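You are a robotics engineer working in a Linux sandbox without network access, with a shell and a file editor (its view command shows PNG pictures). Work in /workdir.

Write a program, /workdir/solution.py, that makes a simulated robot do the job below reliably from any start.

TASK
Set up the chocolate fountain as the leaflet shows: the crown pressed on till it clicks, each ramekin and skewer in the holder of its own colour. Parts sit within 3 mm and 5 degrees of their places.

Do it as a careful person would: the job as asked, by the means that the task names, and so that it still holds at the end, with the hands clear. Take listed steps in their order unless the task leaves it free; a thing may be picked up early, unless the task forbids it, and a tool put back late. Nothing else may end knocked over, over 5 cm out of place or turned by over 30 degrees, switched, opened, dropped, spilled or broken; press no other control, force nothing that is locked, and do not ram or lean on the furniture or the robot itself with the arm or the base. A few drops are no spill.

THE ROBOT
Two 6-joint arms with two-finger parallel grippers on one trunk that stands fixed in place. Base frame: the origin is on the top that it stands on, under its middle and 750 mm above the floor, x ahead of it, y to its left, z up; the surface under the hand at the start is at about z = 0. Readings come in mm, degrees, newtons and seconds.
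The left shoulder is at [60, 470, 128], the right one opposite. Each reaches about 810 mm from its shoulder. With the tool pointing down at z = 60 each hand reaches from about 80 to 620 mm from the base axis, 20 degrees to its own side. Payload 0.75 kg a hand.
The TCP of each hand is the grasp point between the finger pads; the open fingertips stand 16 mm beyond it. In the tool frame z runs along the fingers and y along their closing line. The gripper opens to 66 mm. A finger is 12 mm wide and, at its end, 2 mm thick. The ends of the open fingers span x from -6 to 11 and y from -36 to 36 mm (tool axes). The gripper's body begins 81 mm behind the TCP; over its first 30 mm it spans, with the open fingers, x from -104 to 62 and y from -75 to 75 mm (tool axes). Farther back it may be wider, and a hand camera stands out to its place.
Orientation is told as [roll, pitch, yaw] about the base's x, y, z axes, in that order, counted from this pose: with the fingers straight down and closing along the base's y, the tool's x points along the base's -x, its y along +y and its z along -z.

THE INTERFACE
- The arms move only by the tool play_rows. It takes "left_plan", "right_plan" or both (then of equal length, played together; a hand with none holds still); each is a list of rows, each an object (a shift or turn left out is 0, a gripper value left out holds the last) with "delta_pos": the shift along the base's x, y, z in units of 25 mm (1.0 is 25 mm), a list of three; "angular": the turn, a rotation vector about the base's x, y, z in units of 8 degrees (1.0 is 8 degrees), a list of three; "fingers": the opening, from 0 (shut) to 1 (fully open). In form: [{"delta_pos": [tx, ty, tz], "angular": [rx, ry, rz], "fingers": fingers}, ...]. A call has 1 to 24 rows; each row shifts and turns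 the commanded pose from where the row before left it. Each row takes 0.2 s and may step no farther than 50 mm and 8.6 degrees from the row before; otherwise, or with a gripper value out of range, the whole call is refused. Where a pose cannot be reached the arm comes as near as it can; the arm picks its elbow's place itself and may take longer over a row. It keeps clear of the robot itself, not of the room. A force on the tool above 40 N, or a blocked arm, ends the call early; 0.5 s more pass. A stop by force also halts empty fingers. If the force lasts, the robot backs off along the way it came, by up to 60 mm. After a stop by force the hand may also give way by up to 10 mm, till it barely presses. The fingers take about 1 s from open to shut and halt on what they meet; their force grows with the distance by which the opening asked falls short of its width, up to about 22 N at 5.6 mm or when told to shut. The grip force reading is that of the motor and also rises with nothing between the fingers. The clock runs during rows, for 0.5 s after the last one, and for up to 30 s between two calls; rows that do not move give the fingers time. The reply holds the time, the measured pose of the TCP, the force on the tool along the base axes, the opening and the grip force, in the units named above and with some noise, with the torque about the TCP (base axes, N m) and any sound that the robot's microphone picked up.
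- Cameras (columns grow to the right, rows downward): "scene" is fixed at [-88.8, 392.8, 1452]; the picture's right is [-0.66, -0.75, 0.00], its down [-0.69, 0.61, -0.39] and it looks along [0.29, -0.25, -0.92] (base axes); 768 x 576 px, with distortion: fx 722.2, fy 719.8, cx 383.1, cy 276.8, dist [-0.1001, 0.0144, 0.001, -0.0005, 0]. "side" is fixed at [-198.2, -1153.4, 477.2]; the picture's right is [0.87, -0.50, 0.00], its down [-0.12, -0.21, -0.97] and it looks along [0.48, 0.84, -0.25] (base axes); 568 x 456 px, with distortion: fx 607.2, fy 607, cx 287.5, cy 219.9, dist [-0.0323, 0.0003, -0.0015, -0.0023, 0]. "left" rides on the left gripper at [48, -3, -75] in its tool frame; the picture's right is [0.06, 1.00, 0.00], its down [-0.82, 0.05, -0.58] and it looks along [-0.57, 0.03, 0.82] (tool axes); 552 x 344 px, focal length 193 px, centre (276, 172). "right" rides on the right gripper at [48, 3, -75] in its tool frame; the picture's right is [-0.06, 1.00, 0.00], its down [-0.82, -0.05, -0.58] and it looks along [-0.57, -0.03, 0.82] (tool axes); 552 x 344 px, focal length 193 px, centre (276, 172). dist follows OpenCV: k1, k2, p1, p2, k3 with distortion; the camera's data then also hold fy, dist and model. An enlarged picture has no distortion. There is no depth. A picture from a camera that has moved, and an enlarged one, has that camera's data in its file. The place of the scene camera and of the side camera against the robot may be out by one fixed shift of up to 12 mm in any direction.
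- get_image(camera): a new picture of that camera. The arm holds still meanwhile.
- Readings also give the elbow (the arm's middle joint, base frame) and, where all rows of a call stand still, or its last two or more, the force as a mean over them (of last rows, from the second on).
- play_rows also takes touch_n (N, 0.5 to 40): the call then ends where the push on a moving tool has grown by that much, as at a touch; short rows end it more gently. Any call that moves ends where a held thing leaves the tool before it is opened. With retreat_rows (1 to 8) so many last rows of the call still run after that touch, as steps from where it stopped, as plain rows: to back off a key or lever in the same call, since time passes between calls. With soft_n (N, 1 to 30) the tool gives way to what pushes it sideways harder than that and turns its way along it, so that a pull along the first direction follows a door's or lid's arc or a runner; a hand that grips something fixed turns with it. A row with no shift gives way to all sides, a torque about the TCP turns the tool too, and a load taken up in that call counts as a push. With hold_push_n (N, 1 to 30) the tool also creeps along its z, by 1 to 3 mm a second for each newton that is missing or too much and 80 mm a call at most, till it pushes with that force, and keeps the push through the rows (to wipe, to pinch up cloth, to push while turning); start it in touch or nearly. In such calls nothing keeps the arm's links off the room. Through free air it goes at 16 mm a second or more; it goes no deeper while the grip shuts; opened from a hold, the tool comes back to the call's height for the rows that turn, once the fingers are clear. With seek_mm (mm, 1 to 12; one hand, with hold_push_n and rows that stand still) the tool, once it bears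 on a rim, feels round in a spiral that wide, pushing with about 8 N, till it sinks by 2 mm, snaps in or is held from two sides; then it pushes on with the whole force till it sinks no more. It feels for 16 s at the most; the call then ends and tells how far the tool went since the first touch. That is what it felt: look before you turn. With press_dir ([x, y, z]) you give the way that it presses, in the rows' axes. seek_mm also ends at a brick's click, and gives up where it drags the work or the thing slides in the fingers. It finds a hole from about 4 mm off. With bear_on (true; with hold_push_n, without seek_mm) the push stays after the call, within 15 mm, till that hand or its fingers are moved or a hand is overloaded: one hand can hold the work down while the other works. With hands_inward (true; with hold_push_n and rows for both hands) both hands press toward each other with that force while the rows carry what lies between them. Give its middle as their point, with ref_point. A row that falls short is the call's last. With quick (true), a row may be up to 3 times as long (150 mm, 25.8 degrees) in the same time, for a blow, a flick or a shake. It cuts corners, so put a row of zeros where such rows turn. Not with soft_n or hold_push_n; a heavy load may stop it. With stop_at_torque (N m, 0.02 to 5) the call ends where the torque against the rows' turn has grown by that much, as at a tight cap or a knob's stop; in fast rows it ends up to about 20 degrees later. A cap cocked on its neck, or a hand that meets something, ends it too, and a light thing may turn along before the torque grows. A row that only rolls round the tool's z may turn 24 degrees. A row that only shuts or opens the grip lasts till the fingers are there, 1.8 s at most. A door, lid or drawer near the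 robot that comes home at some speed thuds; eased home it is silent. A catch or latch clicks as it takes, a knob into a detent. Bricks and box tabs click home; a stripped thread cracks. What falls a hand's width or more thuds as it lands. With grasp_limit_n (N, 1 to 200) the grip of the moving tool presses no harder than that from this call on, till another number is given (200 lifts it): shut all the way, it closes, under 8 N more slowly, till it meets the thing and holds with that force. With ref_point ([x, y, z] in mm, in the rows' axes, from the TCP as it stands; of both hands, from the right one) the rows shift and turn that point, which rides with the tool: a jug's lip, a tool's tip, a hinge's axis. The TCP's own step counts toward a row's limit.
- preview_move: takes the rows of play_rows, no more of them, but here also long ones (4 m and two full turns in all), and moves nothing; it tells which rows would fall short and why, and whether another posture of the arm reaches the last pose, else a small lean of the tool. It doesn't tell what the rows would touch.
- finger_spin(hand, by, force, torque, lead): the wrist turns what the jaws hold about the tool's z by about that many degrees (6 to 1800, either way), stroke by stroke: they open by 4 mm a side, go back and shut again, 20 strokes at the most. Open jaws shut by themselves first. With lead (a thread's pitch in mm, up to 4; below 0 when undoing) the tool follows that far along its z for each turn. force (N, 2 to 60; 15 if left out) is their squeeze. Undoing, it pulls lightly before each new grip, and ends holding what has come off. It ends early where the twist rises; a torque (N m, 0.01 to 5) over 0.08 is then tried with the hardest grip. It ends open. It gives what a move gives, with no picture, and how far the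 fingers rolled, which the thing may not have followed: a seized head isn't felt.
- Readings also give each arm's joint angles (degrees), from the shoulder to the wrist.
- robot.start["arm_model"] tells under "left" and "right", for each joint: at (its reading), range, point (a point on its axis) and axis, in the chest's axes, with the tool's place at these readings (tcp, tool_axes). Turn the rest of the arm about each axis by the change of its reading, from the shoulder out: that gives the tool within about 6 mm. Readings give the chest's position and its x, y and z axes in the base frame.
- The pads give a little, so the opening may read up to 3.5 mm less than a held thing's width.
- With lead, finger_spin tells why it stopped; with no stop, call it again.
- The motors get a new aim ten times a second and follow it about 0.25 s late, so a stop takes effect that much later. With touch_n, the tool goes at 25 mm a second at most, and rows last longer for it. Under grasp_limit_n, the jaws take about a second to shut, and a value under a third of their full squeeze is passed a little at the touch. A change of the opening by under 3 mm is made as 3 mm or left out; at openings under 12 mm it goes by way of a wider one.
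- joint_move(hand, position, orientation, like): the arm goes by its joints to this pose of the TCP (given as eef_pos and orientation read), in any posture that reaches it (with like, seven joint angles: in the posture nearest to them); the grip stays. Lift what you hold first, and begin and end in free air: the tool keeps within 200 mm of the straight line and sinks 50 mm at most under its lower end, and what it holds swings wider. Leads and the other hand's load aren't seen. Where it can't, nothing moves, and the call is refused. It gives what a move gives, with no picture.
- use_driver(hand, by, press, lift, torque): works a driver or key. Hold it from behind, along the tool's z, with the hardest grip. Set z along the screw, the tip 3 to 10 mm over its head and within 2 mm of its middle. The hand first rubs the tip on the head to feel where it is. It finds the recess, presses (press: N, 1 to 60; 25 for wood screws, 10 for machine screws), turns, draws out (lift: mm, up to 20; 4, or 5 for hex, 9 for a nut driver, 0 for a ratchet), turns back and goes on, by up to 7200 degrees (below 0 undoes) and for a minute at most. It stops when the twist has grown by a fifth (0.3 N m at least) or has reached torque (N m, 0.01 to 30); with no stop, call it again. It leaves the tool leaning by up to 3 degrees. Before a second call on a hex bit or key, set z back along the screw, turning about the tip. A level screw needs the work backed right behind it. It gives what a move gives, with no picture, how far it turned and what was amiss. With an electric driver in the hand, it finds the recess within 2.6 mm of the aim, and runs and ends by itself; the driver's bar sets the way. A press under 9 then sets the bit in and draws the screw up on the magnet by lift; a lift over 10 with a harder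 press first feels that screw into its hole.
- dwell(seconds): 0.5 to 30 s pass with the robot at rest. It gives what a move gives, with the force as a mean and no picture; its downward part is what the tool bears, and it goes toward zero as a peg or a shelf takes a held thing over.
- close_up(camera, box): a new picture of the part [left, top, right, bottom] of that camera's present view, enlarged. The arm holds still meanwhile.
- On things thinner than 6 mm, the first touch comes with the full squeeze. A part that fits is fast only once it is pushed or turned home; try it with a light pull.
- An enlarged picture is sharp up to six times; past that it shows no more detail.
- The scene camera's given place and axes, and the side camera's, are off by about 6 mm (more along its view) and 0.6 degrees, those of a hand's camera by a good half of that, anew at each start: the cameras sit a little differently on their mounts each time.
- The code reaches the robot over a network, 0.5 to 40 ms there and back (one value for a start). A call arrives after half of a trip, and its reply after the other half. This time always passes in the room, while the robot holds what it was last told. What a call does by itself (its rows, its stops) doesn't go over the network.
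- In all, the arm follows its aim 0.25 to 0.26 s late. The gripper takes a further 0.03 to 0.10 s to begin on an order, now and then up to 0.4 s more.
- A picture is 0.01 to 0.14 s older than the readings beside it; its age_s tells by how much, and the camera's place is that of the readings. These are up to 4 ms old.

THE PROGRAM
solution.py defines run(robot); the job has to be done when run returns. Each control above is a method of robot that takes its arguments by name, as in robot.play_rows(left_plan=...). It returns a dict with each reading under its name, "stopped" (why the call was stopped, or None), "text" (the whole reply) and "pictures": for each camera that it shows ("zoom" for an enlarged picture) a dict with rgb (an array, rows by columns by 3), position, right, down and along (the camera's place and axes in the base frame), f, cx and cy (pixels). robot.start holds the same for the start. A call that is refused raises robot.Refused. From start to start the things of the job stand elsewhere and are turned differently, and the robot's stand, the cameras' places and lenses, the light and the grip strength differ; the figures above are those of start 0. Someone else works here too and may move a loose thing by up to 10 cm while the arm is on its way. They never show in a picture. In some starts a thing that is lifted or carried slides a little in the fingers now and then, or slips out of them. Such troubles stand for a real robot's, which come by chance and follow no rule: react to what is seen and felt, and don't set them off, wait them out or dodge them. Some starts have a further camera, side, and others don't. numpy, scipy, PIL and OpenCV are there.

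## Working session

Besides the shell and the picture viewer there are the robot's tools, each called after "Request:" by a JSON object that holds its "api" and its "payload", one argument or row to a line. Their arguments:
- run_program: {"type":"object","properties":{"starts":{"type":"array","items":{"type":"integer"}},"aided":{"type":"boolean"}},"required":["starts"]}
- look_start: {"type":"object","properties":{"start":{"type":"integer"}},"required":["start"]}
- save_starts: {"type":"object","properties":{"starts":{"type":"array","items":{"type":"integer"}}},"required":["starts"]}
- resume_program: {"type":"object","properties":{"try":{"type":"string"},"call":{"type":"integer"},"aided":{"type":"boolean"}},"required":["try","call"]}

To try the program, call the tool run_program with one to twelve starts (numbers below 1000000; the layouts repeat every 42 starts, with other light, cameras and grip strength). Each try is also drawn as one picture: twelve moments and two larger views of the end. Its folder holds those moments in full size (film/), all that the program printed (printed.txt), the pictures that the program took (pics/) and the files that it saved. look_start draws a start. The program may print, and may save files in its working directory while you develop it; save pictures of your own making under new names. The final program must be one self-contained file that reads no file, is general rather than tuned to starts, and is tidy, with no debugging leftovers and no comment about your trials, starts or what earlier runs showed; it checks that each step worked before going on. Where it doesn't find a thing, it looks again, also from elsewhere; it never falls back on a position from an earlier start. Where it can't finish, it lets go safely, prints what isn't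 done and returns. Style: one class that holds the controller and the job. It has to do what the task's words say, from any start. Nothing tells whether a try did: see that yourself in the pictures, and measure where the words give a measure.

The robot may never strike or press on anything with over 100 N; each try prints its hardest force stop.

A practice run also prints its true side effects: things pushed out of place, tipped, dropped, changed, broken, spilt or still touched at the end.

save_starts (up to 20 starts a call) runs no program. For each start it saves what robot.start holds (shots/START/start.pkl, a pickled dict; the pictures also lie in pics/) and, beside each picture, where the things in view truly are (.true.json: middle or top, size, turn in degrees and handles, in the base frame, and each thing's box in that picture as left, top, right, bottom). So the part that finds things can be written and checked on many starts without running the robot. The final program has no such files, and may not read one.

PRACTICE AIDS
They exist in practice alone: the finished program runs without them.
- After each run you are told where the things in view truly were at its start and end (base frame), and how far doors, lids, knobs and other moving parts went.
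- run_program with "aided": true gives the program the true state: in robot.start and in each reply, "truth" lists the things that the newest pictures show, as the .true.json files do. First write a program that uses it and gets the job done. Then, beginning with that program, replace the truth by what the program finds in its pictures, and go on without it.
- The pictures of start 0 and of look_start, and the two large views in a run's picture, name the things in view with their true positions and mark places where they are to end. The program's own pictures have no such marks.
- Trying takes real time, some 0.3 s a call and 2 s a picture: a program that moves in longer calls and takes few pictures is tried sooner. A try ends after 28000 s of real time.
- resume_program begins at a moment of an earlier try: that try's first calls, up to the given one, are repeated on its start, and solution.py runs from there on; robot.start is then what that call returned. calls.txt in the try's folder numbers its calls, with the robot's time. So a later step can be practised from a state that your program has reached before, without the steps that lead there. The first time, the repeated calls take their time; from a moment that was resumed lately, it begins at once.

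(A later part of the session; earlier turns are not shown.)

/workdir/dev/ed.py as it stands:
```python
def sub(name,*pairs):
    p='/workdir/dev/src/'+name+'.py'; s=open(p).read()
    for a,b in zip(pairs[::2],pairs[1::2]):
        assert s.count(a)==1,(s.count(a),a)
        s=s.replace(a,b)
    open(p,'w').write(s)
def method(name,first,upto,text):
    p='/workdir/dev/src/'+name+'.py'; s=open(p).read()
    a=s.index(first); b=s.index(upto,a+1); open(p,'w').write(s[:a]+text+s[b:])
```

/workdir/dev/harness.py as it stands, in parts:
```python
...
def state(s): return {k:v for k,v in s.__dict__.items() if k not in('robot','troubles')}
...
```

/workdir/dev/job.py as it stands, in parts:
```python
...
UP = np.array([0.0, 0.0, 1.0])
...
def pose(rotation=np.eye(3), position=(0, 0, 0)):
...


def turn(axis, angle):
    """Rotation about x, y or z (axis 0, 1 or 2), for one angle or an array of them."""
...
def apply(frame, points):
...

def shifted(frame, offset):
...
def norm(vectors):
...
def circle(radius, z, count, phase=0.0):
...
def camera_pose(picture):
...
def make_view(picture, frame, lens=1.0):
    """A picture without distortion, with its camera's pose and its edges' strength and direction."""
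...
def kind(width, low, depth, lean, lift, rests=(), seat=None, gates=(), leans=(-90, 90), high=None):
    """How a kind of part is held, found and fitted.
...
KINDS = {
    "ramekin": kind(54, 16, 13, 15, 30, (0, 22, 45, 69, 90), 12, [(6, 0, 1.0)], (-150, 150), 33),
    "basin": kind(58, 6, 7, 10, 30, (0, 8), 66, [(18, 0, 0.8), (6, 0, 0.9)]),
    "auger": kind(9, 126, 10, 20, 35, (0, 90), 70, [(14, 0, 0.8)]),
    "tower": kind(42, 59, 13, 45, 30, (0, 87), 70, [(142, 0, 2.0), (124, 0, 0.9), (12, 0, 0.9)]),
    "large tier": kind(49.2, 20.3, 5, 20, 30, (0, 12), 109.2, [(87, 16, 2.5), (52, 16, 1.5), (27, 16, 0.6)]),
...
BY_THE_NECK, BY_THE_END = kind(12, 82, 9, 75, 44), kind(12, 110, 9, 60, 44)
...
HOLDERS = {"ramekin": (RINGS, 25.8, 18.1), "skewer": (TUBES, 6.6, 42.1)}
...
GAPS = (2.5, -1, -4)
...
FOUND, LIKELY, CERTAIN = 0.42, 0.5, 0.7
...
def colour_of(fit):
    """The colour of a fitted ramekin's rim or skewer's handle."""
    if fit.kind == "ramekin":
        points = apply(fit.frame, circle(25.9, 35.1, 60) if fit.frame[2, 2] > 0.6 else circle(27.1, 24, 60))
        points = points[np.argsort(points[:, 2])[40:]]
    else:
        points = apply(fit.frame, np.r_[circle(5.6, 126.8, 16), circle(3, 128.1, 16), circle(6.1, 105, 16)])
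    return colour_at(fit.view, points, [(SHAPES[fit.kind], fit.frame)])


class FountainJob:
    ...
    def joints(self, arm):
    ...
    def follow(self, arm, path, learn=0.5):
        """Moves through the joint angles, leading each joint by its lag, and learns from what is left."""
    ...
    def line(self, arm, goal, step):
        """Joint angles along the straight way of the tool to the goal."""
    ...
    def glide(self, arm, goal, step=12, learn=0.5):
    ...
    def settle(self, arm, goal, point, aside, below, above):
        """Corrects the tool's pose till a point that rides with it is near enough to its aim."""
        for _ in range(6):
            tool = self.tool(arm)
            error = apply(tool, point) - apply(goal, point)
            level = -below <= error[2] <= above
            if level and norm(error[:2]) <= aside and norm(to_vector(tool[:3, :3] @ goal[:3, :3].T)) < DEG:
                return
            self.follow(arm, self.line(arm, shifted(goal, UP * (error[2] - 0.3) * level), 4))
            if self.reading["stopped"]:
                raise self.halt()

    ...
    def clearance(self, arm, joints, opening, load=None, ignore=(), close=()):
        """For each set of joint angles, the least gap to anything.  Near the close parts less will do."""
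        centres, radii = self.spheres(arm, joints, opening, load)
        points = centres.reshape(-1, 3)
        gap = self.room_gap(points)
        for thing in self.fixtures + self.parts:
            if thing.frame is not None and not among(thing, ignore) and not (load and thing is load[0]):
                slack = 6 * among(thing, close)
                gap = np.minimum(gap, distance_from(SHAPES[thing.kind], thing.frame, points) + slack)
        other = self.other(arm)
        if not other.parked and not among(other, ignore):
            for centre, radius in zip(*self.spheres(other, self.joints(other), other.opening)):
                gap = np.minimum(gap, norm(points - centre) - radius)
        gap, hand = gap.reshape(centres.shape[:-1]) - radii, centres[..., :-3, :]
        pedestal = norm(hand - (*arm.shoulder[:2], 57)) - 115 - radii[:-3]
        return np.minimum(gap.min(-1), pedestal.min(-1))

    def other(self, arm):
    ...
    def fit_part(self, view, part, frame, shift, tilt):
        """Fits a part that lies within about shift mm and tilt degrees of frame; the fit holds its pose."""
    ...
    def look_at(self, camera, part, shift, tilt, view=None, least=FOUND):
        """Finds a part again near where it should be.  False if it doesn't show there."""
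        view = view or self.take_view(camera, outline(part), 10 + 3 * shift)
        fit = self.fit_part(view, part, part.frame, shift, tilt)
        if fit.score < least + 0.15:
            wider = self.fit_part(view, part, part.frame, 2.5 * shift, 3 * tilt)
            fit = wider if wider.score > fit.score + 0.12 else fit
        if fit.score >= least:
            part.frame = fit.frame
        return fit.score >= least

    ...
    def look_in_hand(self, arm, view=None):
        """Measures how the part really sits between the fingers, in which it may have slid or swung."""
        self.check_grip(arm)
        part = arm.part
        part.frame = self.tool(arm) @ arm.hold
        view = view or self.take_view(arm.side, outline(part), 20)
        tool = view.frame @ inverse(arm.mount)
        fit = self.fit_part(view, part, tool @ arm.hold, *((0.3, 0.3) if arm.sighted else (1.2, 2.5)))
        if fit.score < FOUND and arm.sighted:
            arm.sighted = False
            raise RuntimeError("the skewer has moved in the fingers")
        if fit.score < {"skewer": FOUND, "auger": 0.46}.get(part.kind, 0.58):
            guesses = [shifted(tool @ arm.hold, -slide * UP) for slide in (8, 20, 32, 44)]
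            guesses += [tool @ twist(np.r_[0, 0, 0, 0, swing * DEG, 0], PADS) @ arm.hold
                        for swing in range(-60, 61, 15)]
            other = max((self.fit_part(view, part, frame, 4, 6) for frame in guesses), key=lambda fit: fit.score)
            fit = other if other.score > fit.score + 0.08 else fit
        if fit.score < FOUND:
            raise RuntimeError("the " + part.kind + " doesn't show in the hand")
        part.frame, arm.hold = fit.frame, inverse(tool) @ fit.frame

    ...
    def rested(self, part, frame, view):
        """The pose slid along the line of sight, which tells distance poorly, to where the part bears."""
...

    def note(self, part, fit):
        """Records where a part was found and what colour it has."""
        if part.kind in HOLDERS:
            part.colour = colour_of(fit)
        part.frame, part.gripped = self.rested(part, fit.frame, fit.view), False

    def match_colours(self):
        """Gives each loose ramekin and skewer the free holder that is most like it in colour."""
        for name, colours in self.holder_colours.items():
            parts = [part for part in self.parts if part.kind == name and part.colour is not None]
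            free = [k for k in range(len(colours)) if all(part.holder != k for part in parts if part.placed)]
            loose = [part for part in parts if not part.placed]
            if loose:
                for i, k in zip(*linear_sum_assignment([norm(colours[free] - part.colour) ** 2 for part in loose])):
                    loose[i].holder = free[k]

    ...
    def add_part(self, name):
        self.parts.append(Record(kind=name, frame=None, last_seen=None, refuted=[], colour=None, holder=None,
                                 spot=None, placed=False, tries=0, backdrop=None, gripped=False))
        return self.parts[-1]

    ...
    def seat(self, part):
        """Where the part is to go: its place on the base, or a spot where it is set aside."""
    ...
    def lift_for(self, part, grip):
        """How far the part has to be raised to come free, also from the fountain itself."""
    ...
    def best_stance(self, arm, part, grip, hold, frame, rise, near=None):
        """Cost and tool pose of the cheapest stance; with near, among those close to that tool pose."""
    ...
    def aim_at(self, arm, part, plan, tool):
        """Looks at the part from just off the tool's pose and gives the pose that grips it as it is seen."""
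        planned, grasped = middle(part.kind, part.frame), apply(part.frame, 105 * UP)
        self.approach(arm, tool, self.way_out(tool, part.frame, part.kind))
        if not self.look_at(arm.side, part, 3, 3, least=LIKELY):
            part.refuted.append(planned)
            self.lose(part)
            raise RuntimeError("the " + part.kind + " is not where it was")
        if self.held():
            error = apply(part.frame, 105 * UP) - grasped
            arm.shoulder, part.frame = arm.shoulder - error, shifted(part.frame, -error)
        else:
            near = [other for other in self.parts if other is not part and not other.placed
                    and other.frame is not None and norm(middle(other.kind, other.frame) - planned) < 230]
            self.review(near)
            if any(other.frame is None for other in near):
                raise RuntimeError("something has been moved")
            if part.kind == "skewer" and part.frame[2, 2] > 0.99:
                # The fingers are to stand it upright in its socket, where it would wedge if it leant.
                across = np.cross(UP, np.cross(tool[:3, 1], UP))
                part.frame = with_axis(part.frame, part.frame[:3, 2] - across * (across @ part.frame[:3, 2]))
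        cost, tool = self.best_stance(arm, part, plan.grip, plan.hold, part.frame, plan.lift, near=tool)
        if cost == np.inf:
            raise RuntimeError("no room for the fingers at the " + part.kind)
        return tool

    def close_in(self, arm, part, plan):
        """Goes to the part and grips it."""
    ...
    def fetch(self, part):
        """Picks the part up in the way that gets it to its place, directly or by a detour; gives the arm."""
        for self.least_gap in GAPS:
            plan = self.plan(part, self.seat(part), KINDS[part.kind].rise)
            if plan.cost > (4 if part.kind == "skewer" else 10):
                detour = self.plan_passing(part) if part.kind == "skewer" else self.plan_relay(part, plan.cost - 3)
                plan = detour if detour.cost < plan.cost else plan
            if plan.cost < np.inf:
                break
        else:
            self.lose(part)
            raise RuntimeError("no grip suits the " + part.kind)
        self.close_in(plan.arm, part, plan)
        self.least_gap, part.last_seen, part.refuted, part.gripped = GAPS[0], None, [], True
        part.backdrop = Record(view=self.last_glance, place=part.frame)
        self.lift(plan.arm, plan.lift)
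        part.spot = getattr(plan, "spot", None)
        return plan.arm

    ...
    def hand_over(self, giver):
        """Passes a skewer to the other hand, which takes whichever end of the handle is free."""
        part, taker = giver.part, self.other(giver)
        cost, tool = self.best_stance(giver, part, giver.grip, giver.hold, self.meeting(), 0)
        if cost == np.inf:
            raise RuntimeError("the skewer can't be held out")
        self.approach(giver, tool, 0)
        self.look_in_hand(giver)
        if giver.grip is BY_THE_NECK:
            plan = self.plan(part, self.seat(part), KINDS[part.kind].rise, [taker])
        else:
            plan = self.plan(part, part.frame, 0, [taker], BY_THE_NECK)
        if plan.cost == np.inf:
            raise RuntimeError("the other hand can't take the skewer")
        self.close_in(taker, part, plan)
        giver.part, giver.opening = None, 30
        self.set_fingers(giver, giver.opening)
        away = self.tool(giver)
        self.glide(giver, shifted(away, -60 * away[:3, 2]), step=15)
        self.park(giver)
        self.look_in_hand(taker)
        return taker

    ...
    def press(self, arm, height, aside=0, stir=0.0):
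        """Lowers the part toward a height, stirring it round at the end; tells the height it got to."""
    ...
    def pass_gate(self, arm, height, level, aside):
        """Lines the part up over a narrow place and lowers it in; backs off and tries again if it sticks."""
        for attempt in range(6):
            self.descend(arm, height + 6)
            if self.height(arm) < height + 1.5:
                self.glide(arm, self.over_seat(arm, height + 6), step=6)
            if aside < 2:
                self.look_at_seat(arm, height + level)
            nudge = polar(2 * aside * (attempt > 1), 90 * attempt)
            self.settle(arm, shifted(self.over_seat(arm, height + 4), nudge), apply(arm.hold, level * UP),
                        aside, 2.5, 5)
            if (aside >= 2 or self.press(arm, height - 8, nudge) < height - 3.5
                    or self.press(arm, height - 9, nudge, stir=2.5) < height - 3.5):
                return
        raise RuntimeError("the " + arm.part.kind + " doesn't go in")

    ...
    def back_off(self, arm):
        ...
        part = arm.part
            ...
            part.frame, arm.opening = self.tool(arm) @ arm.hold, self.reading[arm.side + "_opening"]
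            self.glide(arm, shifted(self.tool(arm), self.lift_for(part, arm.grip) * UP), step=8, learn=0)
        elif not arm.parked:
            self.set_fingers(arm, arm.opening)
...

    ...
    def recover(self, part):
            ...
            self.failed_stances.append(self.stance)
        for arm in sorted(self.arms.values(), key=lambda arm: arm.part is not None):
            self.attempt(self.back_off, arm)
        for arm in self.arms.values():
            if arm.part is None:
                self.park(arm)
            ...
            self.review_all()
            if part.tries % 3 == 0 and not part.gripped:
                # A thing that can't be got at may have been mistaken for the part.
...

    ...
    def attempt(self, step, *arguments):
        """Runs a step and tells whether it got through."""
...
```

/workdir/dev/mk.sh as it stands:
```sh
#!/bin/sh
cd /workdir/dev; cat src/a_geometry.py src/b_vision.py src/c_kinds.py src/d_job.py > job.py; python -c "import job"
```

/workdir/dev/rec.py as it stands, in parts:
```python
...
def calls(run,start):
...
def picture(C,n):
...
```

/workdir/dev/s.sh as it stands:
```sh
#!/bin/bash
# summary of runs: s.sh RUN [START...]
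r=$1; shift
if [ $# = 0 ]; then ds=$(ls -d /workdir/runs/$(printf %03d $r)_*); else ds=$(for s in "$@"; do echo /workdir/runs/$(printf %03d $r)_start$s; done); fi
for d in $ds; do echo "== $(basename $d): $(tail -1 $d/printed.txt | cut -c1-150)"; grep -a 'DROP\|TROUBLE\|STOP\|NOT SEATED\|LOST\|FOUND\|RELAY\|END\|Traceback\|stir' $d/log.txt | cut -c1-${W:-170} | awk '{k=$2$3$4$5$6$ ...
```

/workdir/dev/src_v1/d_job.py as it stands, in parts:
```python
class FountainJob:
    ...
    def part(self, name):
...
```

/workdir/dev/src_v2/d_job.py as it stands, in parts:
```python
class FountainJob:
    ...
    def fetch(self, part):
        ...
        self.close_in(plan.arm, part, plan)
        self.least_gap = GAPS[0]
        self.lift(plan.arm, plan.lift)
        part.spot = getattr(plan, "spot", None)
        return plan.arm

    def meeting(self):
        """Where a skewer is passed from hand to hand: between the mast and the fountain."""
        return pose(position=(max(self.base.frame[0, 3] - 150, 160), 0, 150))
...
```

View /workdir/dev/m.png

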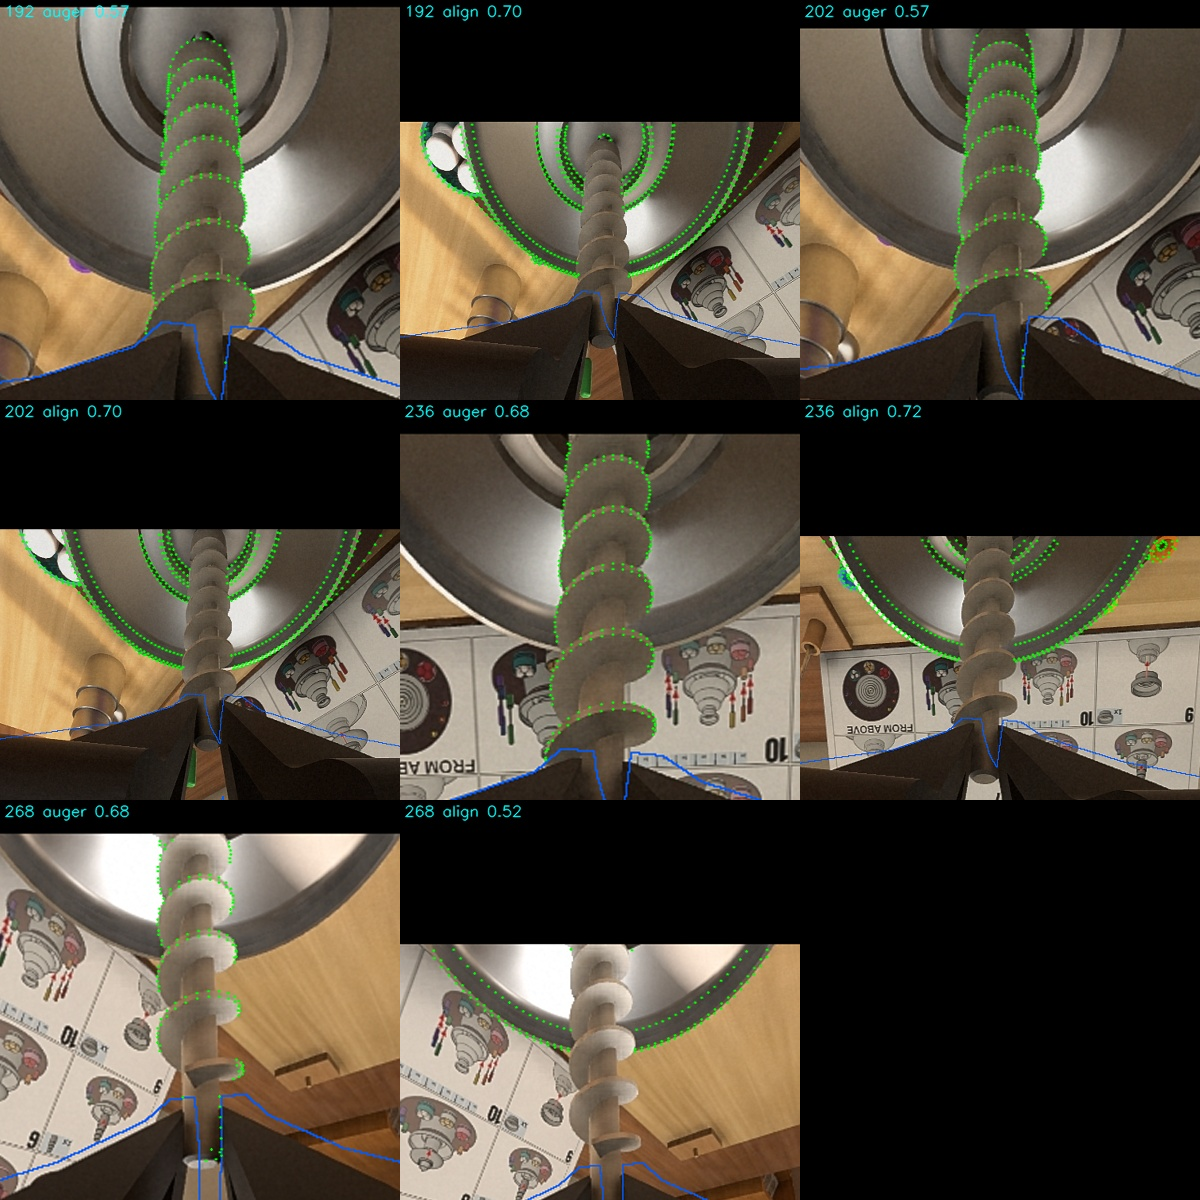

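```bash
cd /workdir/dev; python - <<'E'
from ed import *
sub('c_kinds',
'''    """The colour of a fitted ramekin's rim or skewer's handle."""
    if fit.kind == "ramekin":
        points = apply(fit.frame, circle(25.9, 35.1, 60) if fit.frame[2, 2] > 0.6 else circle(27.1, 24, 60))
        points = points[np.argsort(points[:, 2])[40:]]
''','''    """The colour of a fitted skewer's handle, or of a ramekin's rim, wall or bottom, whichever is on top."""
    if fit.kind == "ramekin":
        radius, height = (25.9, 35.1) if fit.frame[2, 2] > 0.6 else (27.1, 24) if fit.frame[2, 2] > -0.6 else (15, -0.1)
        points = apply(fit.frame, circle(radius, height, 60))
        points = points[np.argsort(points[:, 2])[40:]]
''')
method('d_job','    def note(','    def match_colours(','''    def note(self, part, fit):
        """Records where a part was found.  It keeps the colour that it had, unless it is another of its kind."""
        if part.kind in HOLDERS:
            colour = colour_of(fit)
            lost = [other for other in self.parts if other.kind == part.kind and other.frame is None]
            if all(other.colour is not None for other in lost):
                twin = min(lost, key=lambda other: norm(other.colour - colour))
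                colour, twin.colour = twin.colour, part.colour
            part.colour = colour
        part.frame, part.trust = self.rested(part, fit.frame, fit.view), fit.evidence

''')
sub('d_job',
'(*arm.shoulder[:2], 57)) - 115 - radii','(*arm.shoulder[:2], 57)) - 121 - radii',
'backdrop=None, gripped=False))','backdrop=None, trust=0))',
'''        if fit.score >= least:
            part.frame = fit.frame
''','''        if fit.score >= least:
            part.frame, part.trust = fit.frame, max(part.trust, fit.evidence)
''',
'part.last_seen, part.refuted, part.gripped = GAPS[0], None, [], True','part.last_seen, part.refuted, part.trust = GAPS[0], None, [], 1',
'if part.tries % 3 == 0 and not part.gripped:','if part.tries % 3 == 0 and part.trust < CERTAIN + 0.05:',
# settle
'''        """Corrects the tool's pose till a point that rides with it is near enough to its aim."""
        for _ in range(6):
''','''        """Corrects the tool's pose till a point that rides with it is near enough to its aim, or is blocked."""
        bias, last = arm.bias, np.inf
        for _ in range(6):
''',
'''                return
            self.follow(arm, self.line(arm, shifted(goal, UP * (error[2] - 0.3) * level), 4))
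''','''                return
            if error[2] > max(above + 3, last - 1):
                arm.bias = bias
                return
            last = error[2]
            self.follow(arm, self.line(arm, shifted(goal, UP * (error[2] - 0.3) * level), 4))
''',
# gates
'''            if (aside >= 2 or self.press(arm, height - 8, nudge) < height - 3.5
                    or self.press(arm, height - 9, nudge, stir=2.5) < height - 3.5):
''','''            if (aside >= 2 or self.press(arm, height - 8, nudge) < height - 3.5
                    or self.press(arm, height - 9, nudge, stir=2.5) < height - (2 if attempt > 1 else 3.5)):
''',
# hysteresis
'''        cost, tool = self.best_stance(arm, part, plan.grip, plan.hold, part.frame, plan.lift, near=tool)
''','''        self.least_gap = min(self.least_gap, 0)
        cost, tool = self.best_stance(arm, part, plan.grip, plan.hold, part.frame, plan.lift, near=tool)
''',
'''        if giver.grip is BY_THE_NECK:
            plan = self.plan(part, self.seat(part), KINDS[part.kind].rise, [taker])
        else:
            plan = self.plan(part, part.frame, 0, [taker], BY_THE_NECK)
        if plan.cost == np.inf:
            raise RuntimeError("the other hand can't take the skewer")
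        self.close_in(taker, part, plan)
''','''        for self.least_gap in (GAPS[0], 1, -1):
            if giver.grip is BY_THE_NECK:
                plan = self.plan(part, self.seat(part), KINDS[part.kind].rise, [taker])
            else:
                plan = self.plan(part, part.frame, 0, [taker], BY_THE_NECK)
            if plan.cost < np.inf:
                break
        else:
            raise RuntimeError("the other hand can't take the skewer")
        self.close_in(taker, part, plan)
''',
'''        arm.sighted = False

    def lift(''','''        arm.sighted, self.least_gap = False, GAPS[0]

    def lift(''',
'self.least_gap, part.last_seen, part.refuted, part.trust = GAPS[0], None, [], 1','part.last_seen, part.refuted, part.trust = None, [], 1',
'''            self.glide(arm, shifted(self.tool(arm), self.lift_for(part, arm.grip) * UP), step=8, learn=0)
''','''            if self.clearance(arm, self.joints(arm), arm.opening, (part, arm.hold)) < 20:
                self.glide(arm, shifted(self.tool(arm), self.lift_for(part, arm.grip) * UP), step=8, learn=0)
''',
'''        for arm in sorted(self.arms.values(), key=lambda arm: arm.part is not None):
            self.attempt(self.back_off, arm)
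        for arm in self.arms.values():
''','''        self.least_gap = GAPS[0]
        for arm in sorted(self.arms.values(), key=lambda arm: arm.part is not None):
            self.attempt(self.back_off, arm)
            if arm.part is None and self.other(arm).part:
                self.attempt(self.park, arm)
        for arm in self.arms.values():
''')
E
./mk.sh; grep -n 'gripped' job.py harness.py; python - <<'E'
import sys; sys.path.insert(0,'/workdir/dev')
from rec import *
import numpy as np
np.set_printoptions(suppress=True,precision=2)
S,C=calls(23,30); s=state(23,30,'0134')
print(s.holder_colours['ramekin'])
for n,F in ((94,J.pose(J.turn(0,np.pi),(114.8,-204.4,42.8))),(138,J.pose(J.turn(0,np.pi),(201.8,-118.2,54.6)))):
    for k in (n,n-1):
        pic=picture(C,k); view=J.make_view(pic,s.scene_fix@J.camera_pose(pic))
        f=s.fit_part(view,J.Record(kind='ramekin'),F,3,3); print(k,round(f.score,2),J.colour_of(f))
E
```

```text
job.py:636:    width: across the place where it is gripped; low: height on it of the fingers' lowest corner;
[[0.4  0.28 0.32]
 [0.33 0.33 0.34]
 [0.19 0.4  0.41]]
94 0.89 [0.4  0.28 0.32]
93 0.0 [0.33 0.33 0.33]
138 0.79 [0.19 0.4  0.41]
137 0.86 [0.33 0.33 0.33]
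```

Request:
{"api": "run_program", "payload": {
  "starts": [36,37,38,39,41,50]
}}

```text
start 36: the program ran to its end; ended at 846 s after 641 calls; force stops 0; side effects: none; picture: runs/024_start36/film.png
truly, at the start (base frame, mm): fountain base middle [347.0, 71.0, 54.0], turned -90.0 degrees; fountain basin middle [406.0, 308.0, 32.0], turned -90.0 degrees; auger middle [447.0, 443.0, 95.0], turned -90.0 degrees; fountain tower middle [360.0, -129.0, 77.0], turned -90.0 degrees; large tier middle [228.0, 434.0, 27.0], turned 130.0 degrees; medium tier middle [202.0, 279.0, 25.0], turned 105.0 degrees; small tier middle [308.0, -381.0, 18.0], turned 63.0 degrees; strawberry ramekin middle [158.0, -124.0, 27.0], turned 30.0 degrees; sponge ramekin middle [203.0, -231.0, 34.0], turned -85.0 degrees; marshmallow ramekin middle [206.0, -335.0, 34.0], turned 15.0 degrees; dipping skewer middle [455.0, -143.0, 88.0], turned -90.0 degrees; dipping skewer middle [452.0, -302.0, 88.0], turned -90.0 degrees; dipping skewer middle [452.0, -224.0, 88.0], turned -90.0 degrees; dipping skewer middle [455.0, -108.0, 88.0], turned -90.0 degrees; dipping skewer middle [456.0, -261.0, 88.0], turned -90.0 degrees; dipping skewer middle [455.0, -186.0, 88.0], turned -90.0 degrees
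truly, at the end (base frame, mm): fountain base middle [347.0, 71.0, 54.0], turned -90.0 degrees; fountain basin middle [346.0, 70.0, 98.0], turned -120.0 degrees; auger middle [347.0, 71.0, 153.0], turned -149.0 degrees; fountain tower middle [346.0, 70.0, 147.0], turned -82.0 degrees; large tier middle [346.0, 70.0, 136.0], turned -38.0 degrees; medium tier middle [346.0, 70.0, 165.0], turned 104.0 degrees; small tier middle [345.0, 71.0, 191.0], turned -172.0 degrees; strawberry ramekin middle [272.0, 145.0, 46.0], turned -139.0 degrees; sponge ramekin middle [242.0, 72.0, 46.0], turned -96.0 degrees; marshmallow ramekin middle [272.0, -1.0, 46.0], turned -42.0 degrees; dipping skewer middle [358.0, 189.0, 88.0], turned 31.0 degrees; dipping skewer middle [397.0, 180.0, 88.0], turned 19.0 degrees; dipping skewer middle [437.0, 154.0, 88.0], turned 42.0 degrees; dipping skewer middle [432.0, -13.0, 88.0], turned -121.0 degrees; dipping skewer middle [400.0, -38.0, 88.0], turned -20.0 degrees; dipping skewer middle [358.0, -47.0, 88.0], turned -99.0 degrees
The fountain is set up.

start 37: the program ran to its end; ended at 942 s after 713 calls; force stops 0; side effects: none; picture: runs/024_start37/film.png
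truly, at the start (base frame, mm): fountain base middle [393.0, 77.0, 54.0], turned -90.0 degrees; fountain basin middle [450.0, 314.0, 32.0], turned -90.0 degrees; auger middle [490.0, 449.0, 95.0], turned -90.0 degrees; fountain tower middle [368.0, -132.0, 77.0], turned 179.0 degrees; large tier middle [350.0, 432.0, 27.0], turned -90.0 degrees; medium tier middle [299.0, 288.0, 25.0], turned -90.0 degrees; small tier middle [435.0, -381.0, 12.0], turned -51.0 degrees; strawberry ramekin middle [275.0, -114.0, 34.0], turned 157.0 degrees; sponge ramekin middle [195.0, -258.0, 27.0], turned 87.0 degrees; marshmallow ramekin middle [334.0, -320.0, 34.0], turned 155.0 degrees; dipping skewer middle [502.0, -137.0, 88.0], turned -90.0 degrees; dipping skewer middle [500.0, -296.0, 88.0], turned -90.0 degrees; dipping skewer middle [499.0, -218.0, 88.0], turned -90.0 degrees; dipping skewer middle [501.0, -102.0, 88.0], turned -90.0 degrees; dipping skewer middle [504.0, -255.0, 88.0], turned -90.0 degrees; dipping skewer middle [502.0, -180.0, 88.0], turned -90.0 degrees
truly, at the end (base frame, mm): fountain base middle [393.0, 77.0, 54.0], turned -90.0 degrees; fountain basin middle [394.0, 76.0, 98.0], turned -118.0 degrees; auger middle [393.0, 77.0, 153.0], turned -138.0 degrees; fountain tower middle [394.0, 76.0, 147.0], turned -170.0 degrees; large tier middle [394.0, 76.0, 136.0], turned -129.0 degrees; medium tier middle [394.0, 76.0, 165.0], turned -98.0 degrees; small tier middle [394.0, 76.0, 191.0], turned -120.0 degrees; strawberry ramekin middle [316.0, 149.0, 46.0], turned 177.0 degrees; sponge ramekin middle [288.0, 76.0, 46.0], turned 29.0 degrees; marshmallow ramekin middle [318.0, 4.0, 46.0], turned -175.0 degrees; dipping skewer middle [403.0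, 196.0, 88.0], turned 92.0 degrees; dipping skewer middle [441.0, 187.0, 88.0], turned 30.0 degrees; dipping skewer middle [481.0, 158.0, 88.0], turned 40.0 degrees; dipping skewer middle [480.0, -3.0, 88.0], turned -120.0 degrees; dipping skewer middle [447.0, -31.0, 88.0], turned -80.0 degrees; dipping skewer middle [405.0, -42.0, 88.0], turned -100.0 degrees
The fountain is set up.

start 38: the program ran to its end; ended at 833 s after 618 calls; force stops 0; side effects: none; picture: runs/024_start38/film.png
truly, at the start (base frame, mm): fountain base middle [347.0, 71.0, 54.0], turned -90.0 degrees; fountain basin middle [406.0, 308.0, 32.0], turned -90.0 degrees; auger middle [447.0, 443.0, 95.0], turned -90.0 degrees; fountain tower middle [360.0, -129.0, 77.0], turned -90.0 degrees; large tier middle [320.0, 474.0, 27.0], turned 101.0 degrees; medium tier middle [227.0, 291.0, 25.0], turned -33.0 degrees; small tier middle [456.0, -396.0, 12.0], turned 100.0 degrees; strawberry ramekin middle [177.0, -173.0, 28.0], turned -62.0 degrees; sponge ramekin middle [268.0, -212.0, 34.0], turned -90.0 degrees; marshmallow ramekin middle [239.0, -302.0, 34.0], turned 176.0 degrees; dipping skewer middle [455.0, -143.0, 88.0], turned -90.0 degrees; dipping skewer middle [452.0, -302.0, 88.0], turned -90.0 degrees; dipping skewer middle [452.0, -224.0, 88.0], turned -90.0 degrees; dipping skewer middle [455.0, -108.0, 88.0], turned -90.0 degrees; dipping skewer middle [456.0, -261.0, 88.0], turned -90.0 degrees; dipping skewer middle [455.0, -186.0, 88.0], turned -90.0 degrees
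truly, at the end (base frame, mm): fountain base middle [347.0, 71.0, 54.0], turned -90.0 degrees; fountain basin middle [347.0, 70.0, 98.0], turned -120.0 degrees; auger middle [347.0, 71.0, 153.0], turned -138.0 degrees; fountain tower middle [347.0, 70.0, 147.0], turned -83.0 degrees; large tier middle [347.0, 70.0, 136.0], turned 52.0 degrees; medium tier middle [346.0, 70.0, 165.0], turned -33.0 degrees; small tier middle [347.0, 70.0, 191.0], turned -141.0 degrees; strawberry ramekin middle [272.0, 143.0, 46.0], turned -12.0 degrees; sponge ramekin middle [242.0, 71.0, 46.0], turned -92.0 degrees; marshmallow ramekin middle [272.0, -2.0, 46.0], turned -155.0 degrees; dipping skewer middle [356.0, 193.0, 88.0], turned 30.0 degrees; dipping skewer middle [395.0, 181.0, 88.0], turned 29.0 degrees; dipping skewer middle [432.0, 157.0, 88.0], turned 29.0 degrees; dipping skewer middle [433.0, -15.0, 88.0], turned -121.0 degrees; dipping skewer middle [399.0, -39.0, 88.0], turned -69.0 degrees; dipping skewer middle [355.0, -50.0, 88.0], turned -90.0 degrees
The fountain is set up.

start 39: the program ran to its end; ended at 848 s after 629 calls; force stops 0; side effects: none; picture: runs/024_start39/film.png
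truly, at the start (base frame, mm): fountain base middle [347.0, 71.0, 54.0], turned -90.0 degrees; fountain basin middle [406.0, 308.0, 32.0], turned -90.0 degrees; auger middle [447.0, 443.0, 95.0], turned -90.0 degrees; fountain tower middle [370.0, -110.0, 77.0], turned 167.0 degrees; large tier middle [230.0, 467.0, 25.0], turned 49.0 degrees; medium tier middle [191.0, 280.0, 24.0], turned -179.0 degrees; small tier middle [360.0, -217.0, 24.0], turned -90.0 degrees; strawberry ramekin middle [177.0, -243.0, 28.0], turned 33.0 degrees; sponge ramekin middle [250.0, -150.0, 34.0], turned 52.0 degrees; marshmallow ramekin middle [246.0, -388.0, 27.0], turned 0.0 degrees; dipping skewer middle [455.0, -143.0, 88.0], turned -90.0 degrees; dipping skewer middle [452.0, -302.0, 88.0], turned -90.0 degrees; dipping skewer middle [452.0, -224.0, 88.0], turned -90.0 degrees; dipping skewer middle [455.0, -108.0, 88.0], turned -90.0 degrees; dipping skewer middle [456.0, -261.0, 88.0], turned -90.0 degrees; dipping skewer middle [455.0, -186.0, 88.0], turned -90.0 degrees
truly, at the end (base frame, mm): fountain base middle [347.0, 71.0, 54.0], turned -90.0 degrees; fountain basin middle [346.0, 70.0, 98.0], turned -119.0 degrees; auger middle [347.0, 71.0, 153.0], turned -143.0 degrees; fountain tower middle [346.0, 70.0, 147.0], turned 168.0 degrees; large tier middle [346.0, 69.0, 136.0], turned -142.0 degrees; medium tier middle [346.0, 69.0, 165.0], turned -144.0 degrees; small tier middle [346.0, 70.0, 191.0], turned -179.0 degrees; strawberry ramekin middle [271.0, 143.0, 46.0], turned 121.0 degrees; sponge ramekin middle [242.0, 70.0, 46.0], turned 32.0 degrees; marshmallow ramekin middle [272.0, -2.0, 46.0], turned -132.0 degrees; dipping skewer middle [353.0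, 193.0, 88.0], turned 30.0 degrees; dipping skewer middle [396.0, 181.0, 88.0], turned 29.0 degrees; dipping skewer middle [431.0, 156.0, 88.0], turned 41.0 degrees; dipping skewer middle [432.0, -13.0, 88.0], turned -121.0 degrees; dipping skewer middle [396.0, -39.0, 88.0], turned -67.0 degrees; dipping skewer middle [357.0, -51.0, 88.0], turned -101.0 degrees
The fountain is set up.

start 41: the program ran to its end; ended at 941 s after 708 calls; force stops 0; side effects: none; picture: runs/024_start41/film.png
truly, at the start (base frame, mm): fountain base middle [397.0, 21.0, 54.0], turned -90.0 degrees; fountain basin middle [456.0, 258.0, 32.0], turned -90.0 degrees; auger middle [497.0, 393.0, 95.0], turned -90.0 degrees; fountain tower middle [410.0, -179.0, 77.0], turned -90.0 degrees; large tier middle [292.0, 359.0, 27.0], turned -77.0 degrees; medium tier middle [305.0, 233.0, 25.0], turned -90.0 degrees; small tier middle [366.0, -301.0, 24.0], turned -144.0 degrees; strawberry ramekin middle [247.0, -202.0, 34.0], turned 174.0 degrees; sponge ramekin middle [331.0, -173.0, 34.0], turned 94.0 degrees; marshmallow ramekin middle [246.0, -356.0, 34.0], turned 22.0 degrees; dipping skewer middle [505.0, -193.0, 88.0], turned -90.0 degrees; dipping skewer middle [502.0, -352.0, 88.0], turned -90.0 degrees; dipping skewer middle [502.0, -274.0, 88.0], turned -90.0 degrees; dipping skewer middle [505.0, -158.0, 88.0], turned -90.0 degrees; dipping skewer middle [506.0, -311.0, 88.0], turned -90.0 degrees; dipping skewer middle [505.0, -236.0, 88.0], turned -90.0 degrees
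truly, at the end (base frame, mm): fountain base middle [397.0, 21.0, 54.0], turned -90.0 degrees; fountain basin middle [398.0, 21.0, 98.0], turned -55.0 degrees; auger middle [397.0, 21.0, 153.0], turned -131.0 degrees; fountain tower middle [399.0, 22.0, 147.0], turned 26.0 degrees; large tier middle [399.0, 22.0, 136.0], turned -84.0 degrees; medium tier middle [398.0, 21.0, 165.0], turned -117.0 degrees; small tier middle [399.0, 21.0, 191.0], turned -146.0 degrees; strawberry ramekin middle [322.0, 93.0, 46.0], turned -124.0 degrees; sponge ramekin middle [292.0, 22.0, 46.0], turned 94.0 degrees; marshmallow ramekin middle [321.0, -51.0, 46.0], turned 52.0 degrees; dipping skewer middle [403.0, 144.0, 88.0], turned -50.0 degrees; dipping skewer middle [447.0, 132.0, 88.0], turned -50.0 degrees; dipping skewer middle [486.0, 104.0, 88.0], turned -36.0 degrees; dipping skewer middle [483.0, -63.0, 88.0], turned -131.0 degrees; dipping skewer middle [445.0, -87.0, 88.0], turned -69.0 degrees; dipping skewer middle [407.0, -96.0, 88.0], turned -100.0 degrees
The fountain is set up.

start 50: the program ran to its end; ended at 831 s after 620 calls; force stops 0; side effects: none; picture: runs/024_start50/film.png
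truly, at the start (base frame, mm): fountain base middle [347.0, 71.0, 54.0], turned -90.0 degrees; fountain basin middle [406.0, 308.0, 32.0], turned -90.0 degrees; auger middle [447.0, 443.0, 95.0], turned -90.0 degrees; fountain tower middle [360.0, -129.0, 77.0], turned -90.0 degrees; large tier middle [303.0, 480.0, 27.0], turned -111.0 degrees; medium tier middle [217.0, 287.0, 25.0], turned -4.0 degrees; small tier middle [360.0, -217.0, 24.0], turned -90.0 degrees; strawberry ramekin middle [268.0, -124.0, 34.0], turned -90.0 degrees; sponge ramekin middle [216.0, -199.0, 34.0], turned -167.0 degrees; marshmallow ramekin middle [195.0, -325.0, 34.0], turned -67.0 degrees; dipping skewer middle [455.0, -143.0, 88.0], turned -90.0 degrees; dipping skewer middle [452.0, -302.0, 88.0], turned -90.0 degrees; dipping skewer middle [452.0, -224.0, 88.0], turned -90.0 degrees; dipping skewer middle [455.0, -108.0, 88.0], turned -90.0 degrees; dipping skewer middle [456.0, -262.0, 88.0], turned -90.0 degrees; dipping skewer middle [455.0, -186.0, 88.0], turned -90.0 degrees
truly, at the end (base frame, mm): fountain base middle [347.0, 71.0, 54.0], turned -90.0 degrees; fountain basin middle [348.0, 71.0, 98.0], turned -119.0 degrees; auger middle [348.0, 71.0, 153.0], turned -140.0 degrees; fountain tower middle [349.0, 70.0, 147.0], turned -82.0 degrees; large tier middle [349.0, 70.0, 136.0], turned -159.0 degrees; medium tier middle [349.0, 71.0, 165.0], turned -3.0 degrees; small tier middle [349.0, 71.0, 191.0], turned -81.0 degrees; strawberry ramekin middle [273.0, 144.0, 46.0], turned -80.0 degrees; sponge ramekin middle [243.0, 71.0, 46.0], turned -177.0 degrees; marshmallow ramekin middle [273.0, -2.0, 46.0], turned -47.0 degrees; dipping skewer middle [356.0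, 188.0, 88.0], turned 33.0 degrees; dipping skewer middle [397.0, 181.0, 88.0], turned 29.0 degrees; dipping skewer middle [431.0, 154.0, 88.0], turned 28.0 degrees; dipping skewer middle [435.0, -13.0, 88.0], turned -120.0 degrees; dipping skewer middle [399.0, -36.0, 88.0], turned -69.0 degrees; dipping skewer middle [353.0, -50.0, 88.0], turned -90.0 degrees
The fountain is set up.
```

```bash
cd /workdir/dev; H=30 ./s.sh 24 | grep -v ' stir \|LOST'
```

```text
== 024_start36: The fountain is set up.
 110 STOP stopped in row 5 (right hand): the held thing left the tool; the commanded pose is now the measured one
 110 TROUBLE RuntimeError('the arm was stopped: stopped in row 5 (right hand): the held thing left the tool; the commanded pose is now the measured one') < install place 
 123 FOUND ramekin [ 231.7 -295.7   12.5] t0.3 2
 574 TROUBLE RuntimeError("the skewer's tip doesn't show") < install place sight_tip
 641 END 861s cpu 60s mem 609MB
== 024_start37: The fountain is set up.
 428 TROUBLE RuntimeError('the skewer sticks') < install fetch lift
 451 TROUBLE RuntimeError("the other hand can't take the skewer") < install hand_over
 659 TROUBLE RuntimeError('no room for the fingers at the skewer') < install fetch close_in aim_at
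 713 END 902s cpu 62s mem 610MB
== 024_start38: The fountain is set up.
 312 TROUBLE RuntimeError('the small tier is not where it was') < install fetch close_in aim_at
 323 FOUND small tier [ 403.1 -428.5    0.6] t0.3 None
 618 END 855s cpu 58s mem 554MB
== 024_start39: The fountain is set up.
 317 TROUBLE RuntimeError('the small tier is not where it was') < install fetch close_in aim_at
 327 FOUND small tier [ 293.7 -219.8   12. ] t0.1 None
 629 END 799s cpu 57s mem 589MB
== 024_start41: The fountain is set up.
 126 STOP stopped in row 5 (right hand): the held thing left the tool; the commanded pose is now the measured one
 126 TROUBLE RuntimeError('the arm was stopped: stopped in row 5 (right hand): the held thing left the tool; the commanded pose is now the measured one') < install fetch 
 138 FOUND ramekin [ 248.5 -205.2   14.4] t33.9 0
 172 STOP stopped in row 5 (left hand): the held thing left the tool; the commanded pose is now the measured one
 172 TROUBLE RuntimeError('the arm was stopped: stopped in row 5 (left hand): the held thing left the tool; the commanded pose is now the measured one') < install fetch l
 184 FOUND basin [460.4 255.5  12.2] t0.0 None
 196 STOP stopped in row 5 (left hand): the held thing left the tool; the commanded pose is now the measured one
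 196 TROUBLE RuntimeError('the arm was stopped: stopped in row 5 (left hand): the held thing left the tool; the commanded pose is now the measured one') < install fetch l
 209 FOUND basin [458.8 256.8  12.2] t0.0 None
 498 TROUBLE RuntimeError("the fingers don't get round the skewer") < install hand_over close_in
 708 END 946s cpu 76s mem 606MB
== 024_start50: The fountain is set up.
 307 TROUBLE RuntimeError('the small tier is not where it was') < install fetch close_in aim_at
 316 FOUND small tier [ 354.2 -158.2   11.6] t0.0 None
 620 END 872s cpu 69s mem 745MB
```

```bash
cd /workdir/dev; f(){ awk -v a=$2 -v b=$3 '($1>=a && $1<=b)' /workdir/runs/024_start$1/log.txt | cut -c1-140 | grep -av 'not genuine\|locate\|review\|find_again\|push\|swing'; echo; }; f 41 163 220; f 41 484 512;  f 37 430 470; f 37 655 660
```

```text
 163   plan ('left', 15, 1.9) 0.3s
 164   travel left [-28.  12. 103.  -1.  50.   3.] err [ 0.6 -1.3  3.8]
 165    fit look_at left basin 0.67 n600 [462.5 256.2  12.7] t0.0 moved [ 1.4 -0.4  0.3] 0.1deg
 170   settle 2 [ 0.4 -0.2 -0.3]
 171   grip 0 -> 57.1
 172 STOP stopped in row 5 (left hand): the held thing left the tool; the commanded pose is now the measured one
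 172 TROUBLE RuntimeError('the arm was stopped: stopped in row 5 (left hand): the held thing left the tool; the commanded pose is now the me
 173   grip 0 -> 0.0
 173 LOST basin [461.8 256.1  44.4] t0.1
 175   travel left [ 50. -15.  85.   0. 100.   0.] err [ 4.5 -0.   6.6]
 179 INSTALL basin None 259s
 183   new [[527, 301, 12], [437, 205, 12]]
 184   note basin 0.81 ev 0.81 [460.4 255.5  12.2] t0.0 slid 2.0 new 0.54
 184 FOUND basin [460.4 255.5  12.2] t0.0 None
 184   plan ('left', 15, 2.2) 0.4s
 185   travel left [-35.  17.  95.  15.  61. -70.] err [ 2.1 -1.1  4.4]
 186    fit look_at left basin 0.73 n600 [462.1 255.4  12.6] t0.3 moved [ 1.6 -0.1  0.4] 0.2deg
 194   settle 5 [-0.2  0.7 -0.4]
 195   grip 0 -> 57.5
 196 STOP stopped in row 5 (left hand): the held thing left the tool; the commanded pose is now the measured one
 196 TROUBLE RuntimeError('the arm was stopped: stopped in row 5 (left hand): the held thing left the tool; the commanded pose is now the me
 197   grip 0 -> 0.0
 197 LOST basin [463.2 255.5  44.4] t0.4
 199   travel left [ 50. -15.  85.   0. 100.   0.] err [ 6.7 -0.4  2. ]
 203 INSTALL basin None 293s
 207   new [[535, 236, 12], [411, 293, 12]]
 209   note basin 0.81 ev 0.81 [458.8 256.8  12.2] t0.0 slid 2.0 new 0.65
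 209 FOUND basin [458.8 256.8  12.2] t0.0 None
 209   plan ('left', 15, 2.2) 0.3s
 210   travel left [-21.  17.  96. -15.  61.  70.] err [-0.4  3.2  1. ]
 211    fit look_at left basin 0.71 n600 [459.7 257.2  12.6] t0.1 moved [0.8 0.4 0.4] 0.1deg
 216   settle 2 [-0.3  0.1  0.9]
 217   grip 0 -> 57.3
 219    fit look_in_hand left basin 0.69 n460 [456.4 256.4  38.9] t0.8 moved [-0.1 -1.4  0.6] 0.1deg
 220   travel left [-53.  33.  59.   1.  73.  -3.] err [-0.4 -1.8  0.4]

 485   settle 6 [-0.2 -0.2 -0.8]
 486   grip 0 -> 10.7
 489    fit look_in_hand right skewer 0.85 n60 [ 507.1 -199.5   66.3] t2.6 moved [-0.1 -0.  -0.3] 0.3deg
 490   travel right [ 66.   1. 127.  -6. -39.   5.] err [-2.6 -2.2  0.4]
 491    fit look_in_hand right skewer 0.84 n61 [250.2  -2.3 150.1] t0.3 moved [0.  0.1 0.2] 0.3deg
 491   plan ('left', 20, 2.8) 0.1s
 492   travel left [-63.  23.  41. -12.  99.  34.] err [ 2.7 -2.7  2.1]
 493    fit look_at left skewer 0.52 n107 [251.9  -2.8 149.1] t2.0 moved [-0.2 -0.4 -1.1] 1.7deg
 493    fit look_at left skewer 0.52 n108 [252.1  -0.7 149.5] t2.3 moved [-0.1  0.8 -0.7] 2.0deg
 498   settle 3 [ 0.6 -1.1  7.6]
 498 TROUBLE RuntimeError("the fingers don't get round the skewer") < install hand_over close_in
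 502   travel left [ 50. -15.  85.   0. 100.   0.] err [4.2 0.1 4.1]
 503   grip 0 -> 10.7
 503 INSTALL skewer [250.2  -0.6 151.5] t0.3 682s
 504    fit look_in_hand right skewer 0.84 n60 [250.9  -0.5 150.9] t0.7 moved [ 0.1 -0.1 -0.3] 0.3deg
 505   travel right [ 66.   1. 127.  -6. -38.   5.] err [-0.5 -1.  -0.1]
 506    fit look_in_hand right skewer 0.86 n61 [252.2  -0.9 149.3] t0.4 moved [ 0.   0.1 -0.3] 0.3deg
 506   plan ('left', 25, 3.6) 0.1s
 507   travel left [-76.  19.  49.  18.  93. -42.] err [ 1.7 -1.2  4.5]
 508    fit look_at left skewer 0.75 n105 [251.3  -2.  149.2] t0.6 moved [-0.7 -0.4 -0.1] 0.7deg

 432   travel right [-50. -15.  85.   0. 100.   0.] err [-0.6  1.6  2.4]
 435 INSTALL skewer [ 495.2 -135.3   25.1] t0.2 570s
 437   plan None 0.1s
 437   PASS ('right', 50, 4.7)
 439   travel right [ 58.  41.  53. -50.  93.  98.] err [-1.2  5.5 -1.9]
 440    fit look_at right skewer 0.61 n77 [ 494.2 -136.9   24. ] t2.4 moved [ 2.  -1.8 -1.2] 2.7deg
 440    fit look_at right skewer 0.62 n78 [ 488.1 -131.5   23.1] t5.8 moved [-1.   0.9 -2.3] 6.0deg
 445   settle 2 [ 0.1  0.1 -0. ]
 446   grip 0 -> 10.2
 449    fit look_in_hand right skewer 0.61 n66 [ 492.5 -137.5   70.2] t2.0 moved [0.5 1.1 0.2] 1.0deg
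 450   travel right [ 70.  -2. 102.   2.  30.  -1.] err [ 1.6 -1.  -5.1]
 451    fit look_in_hand right skewer 0.71 n66 [231.6  -2.9 144.6] t0.7 moved [-0.1 -0.6 -0.1] 0.2deg
 451   plan None 0.1s
 451   plan None 0.1s
 451   plan None 0.1s
 451 TROUBLE RuntimeError("the other hand can't take the skewer") < install hand_over
 452   grip 0 -> 10.5
 452 INSTALL skewer [231.5  -2.9 144.8] t0.7 590s
 453    fit look_in_hand right skewer 0.72 n66 [231.4  -3.2 144.5] t0.6 moved [-0.2 -0.4 -0.1] 0.1deg
 454   travel right [ 70.  -1. 101.   2.  31.  -1.] err [-0.2 -0.4 -1.4]
 455    fit look_in_hand right skewer 0.71 n66 [229.7  -1.7 148.1] t0.3 moved [-0.3 -0.8 -0.3] 0.0deg
 455   plan None 0.1s
 455   plan None 0.1s
 455   plan None 0.1s
 455 TROUBLE RuntimeError("the other hand can't take the skewer") < install hand_over
 456   grip 0 -> 10.5
 456 INSTALL skewer [229.9  -1.6 148.7] t0.2 593s
 457    fit look_in_hand right skewer 0.72 n64 [229.5  -2.4 148.4] t0.3 moved [-0.3 -0.7 -0.1] 0.0deg
 458   travel right [ 70.  -1. 101.   2.  31.  -1.] err [ 0.2 -0.7 -0.4]
 459    fit look_in_hand right skewer 0.73 n63 [230.2  -1.3 149.2] t0.2 moved [-0.1 -0.3 -0.1] 0.2deg
 459   plan None 0.1s
 459   plan None 0.1s
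 459   plan None 0.1s
 459 TROUBLE RuntimeError("the other hand can't take the skewer") < install hand_over
 460   grip 0 -> 10.5
 460 INSTALL skewer [230.3  -0.7 149.7] t0.1 595s
 461    fit look_in_hand right skewer 0.72 n64 [230.3  -1.2 149.4] t0.3 moved [-0.  -0.   0.1] 0.1deg
 462   travel right [ 70.  -1. 101.   2.  30.  -1.] err [1.  0.9 1.9]
 463    fit look_in_hand right skewer 0.72 n64 [232.1   1.8 151.5] t0.8 moved [-0.  -0.  -0.1] 0.4deg
 463   plan None 0.1s
 463   plan None 0.1s
 463   plan None 0.1s
 463 TROUBLE RuntimeError("the other hand can't take the skewer") < install hand_over
 464   grip 0 -> 10.5
 464 INSTALL skewer [232.2   1.7 151.8] t0.9 598s
 465    fit look_in_hand right skewer 0.72 n63 [232.2   2.  151.4] t1.0 moved [-0.  -0.  -0.1] 0.2deg
 466   travel right [ 70.  -1. 100.   2.  31.  -1.] err [1.6 0.3 0.8]
 467    fit look_in_hand right skewer 0.72 n63 [232.2   0.5 150.5] t0.3 moved [-0.  -0.  -0.1] 0.3deg
 467   plan None 0.1s
 467   plan None 0.1s
 467   plan None 0.1s
 467 TROUBLE RuntimeError("the other hand can't take the skewer") < install hand_over
 468   grip 0 -> 10.5
 469   travel right [43. 23. 87. 13. 84. 41.] err [ 3.6 -0.3  0.8]
 470    fit look_in_hand right skewer 0.87 n63 [ 239.5 -159.5   58.3] t68.0 moved [0.5 0.2 1. ] 0.4deg

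 655    fit place left skewer 0.81 n75 [431.9 187.1  22.3] t2.1 moved [-0.4  0.4 -1.8] 2.1deg
 655 DONE skewer [0. 0. 0.] t0.0
 655 INSTALL skewer [ 236.3 -157.1   10.3] t68.1 823s
 656   travel left [ 50. -15.  85.   0. 100.   0.] err [-1.1  2.9  0.6]
 657   plan None 0.0s
 657   PASS ('right', 85, 3.9)
 658   travel right [ 55.   1. 116. -11.  46.  59.] err [ 1.1 -0.2 -1.1]
 659    fit look_at right skewer 0.57 n83 [ 233.  -156.3    8.7] t69.5 moved [-2.9 -3.4 -3.1] 3.9deg
 659    fit look_at right skewer 0.74 n80 [ 227.9 -158.4   18.9] t91.5 moved [ -3.8  -1.5 -17. ] 23.4deg
 659 TROUBLE RuntimeError('no room for the fingers at the skewer') < install fetch close_in aim_at
```

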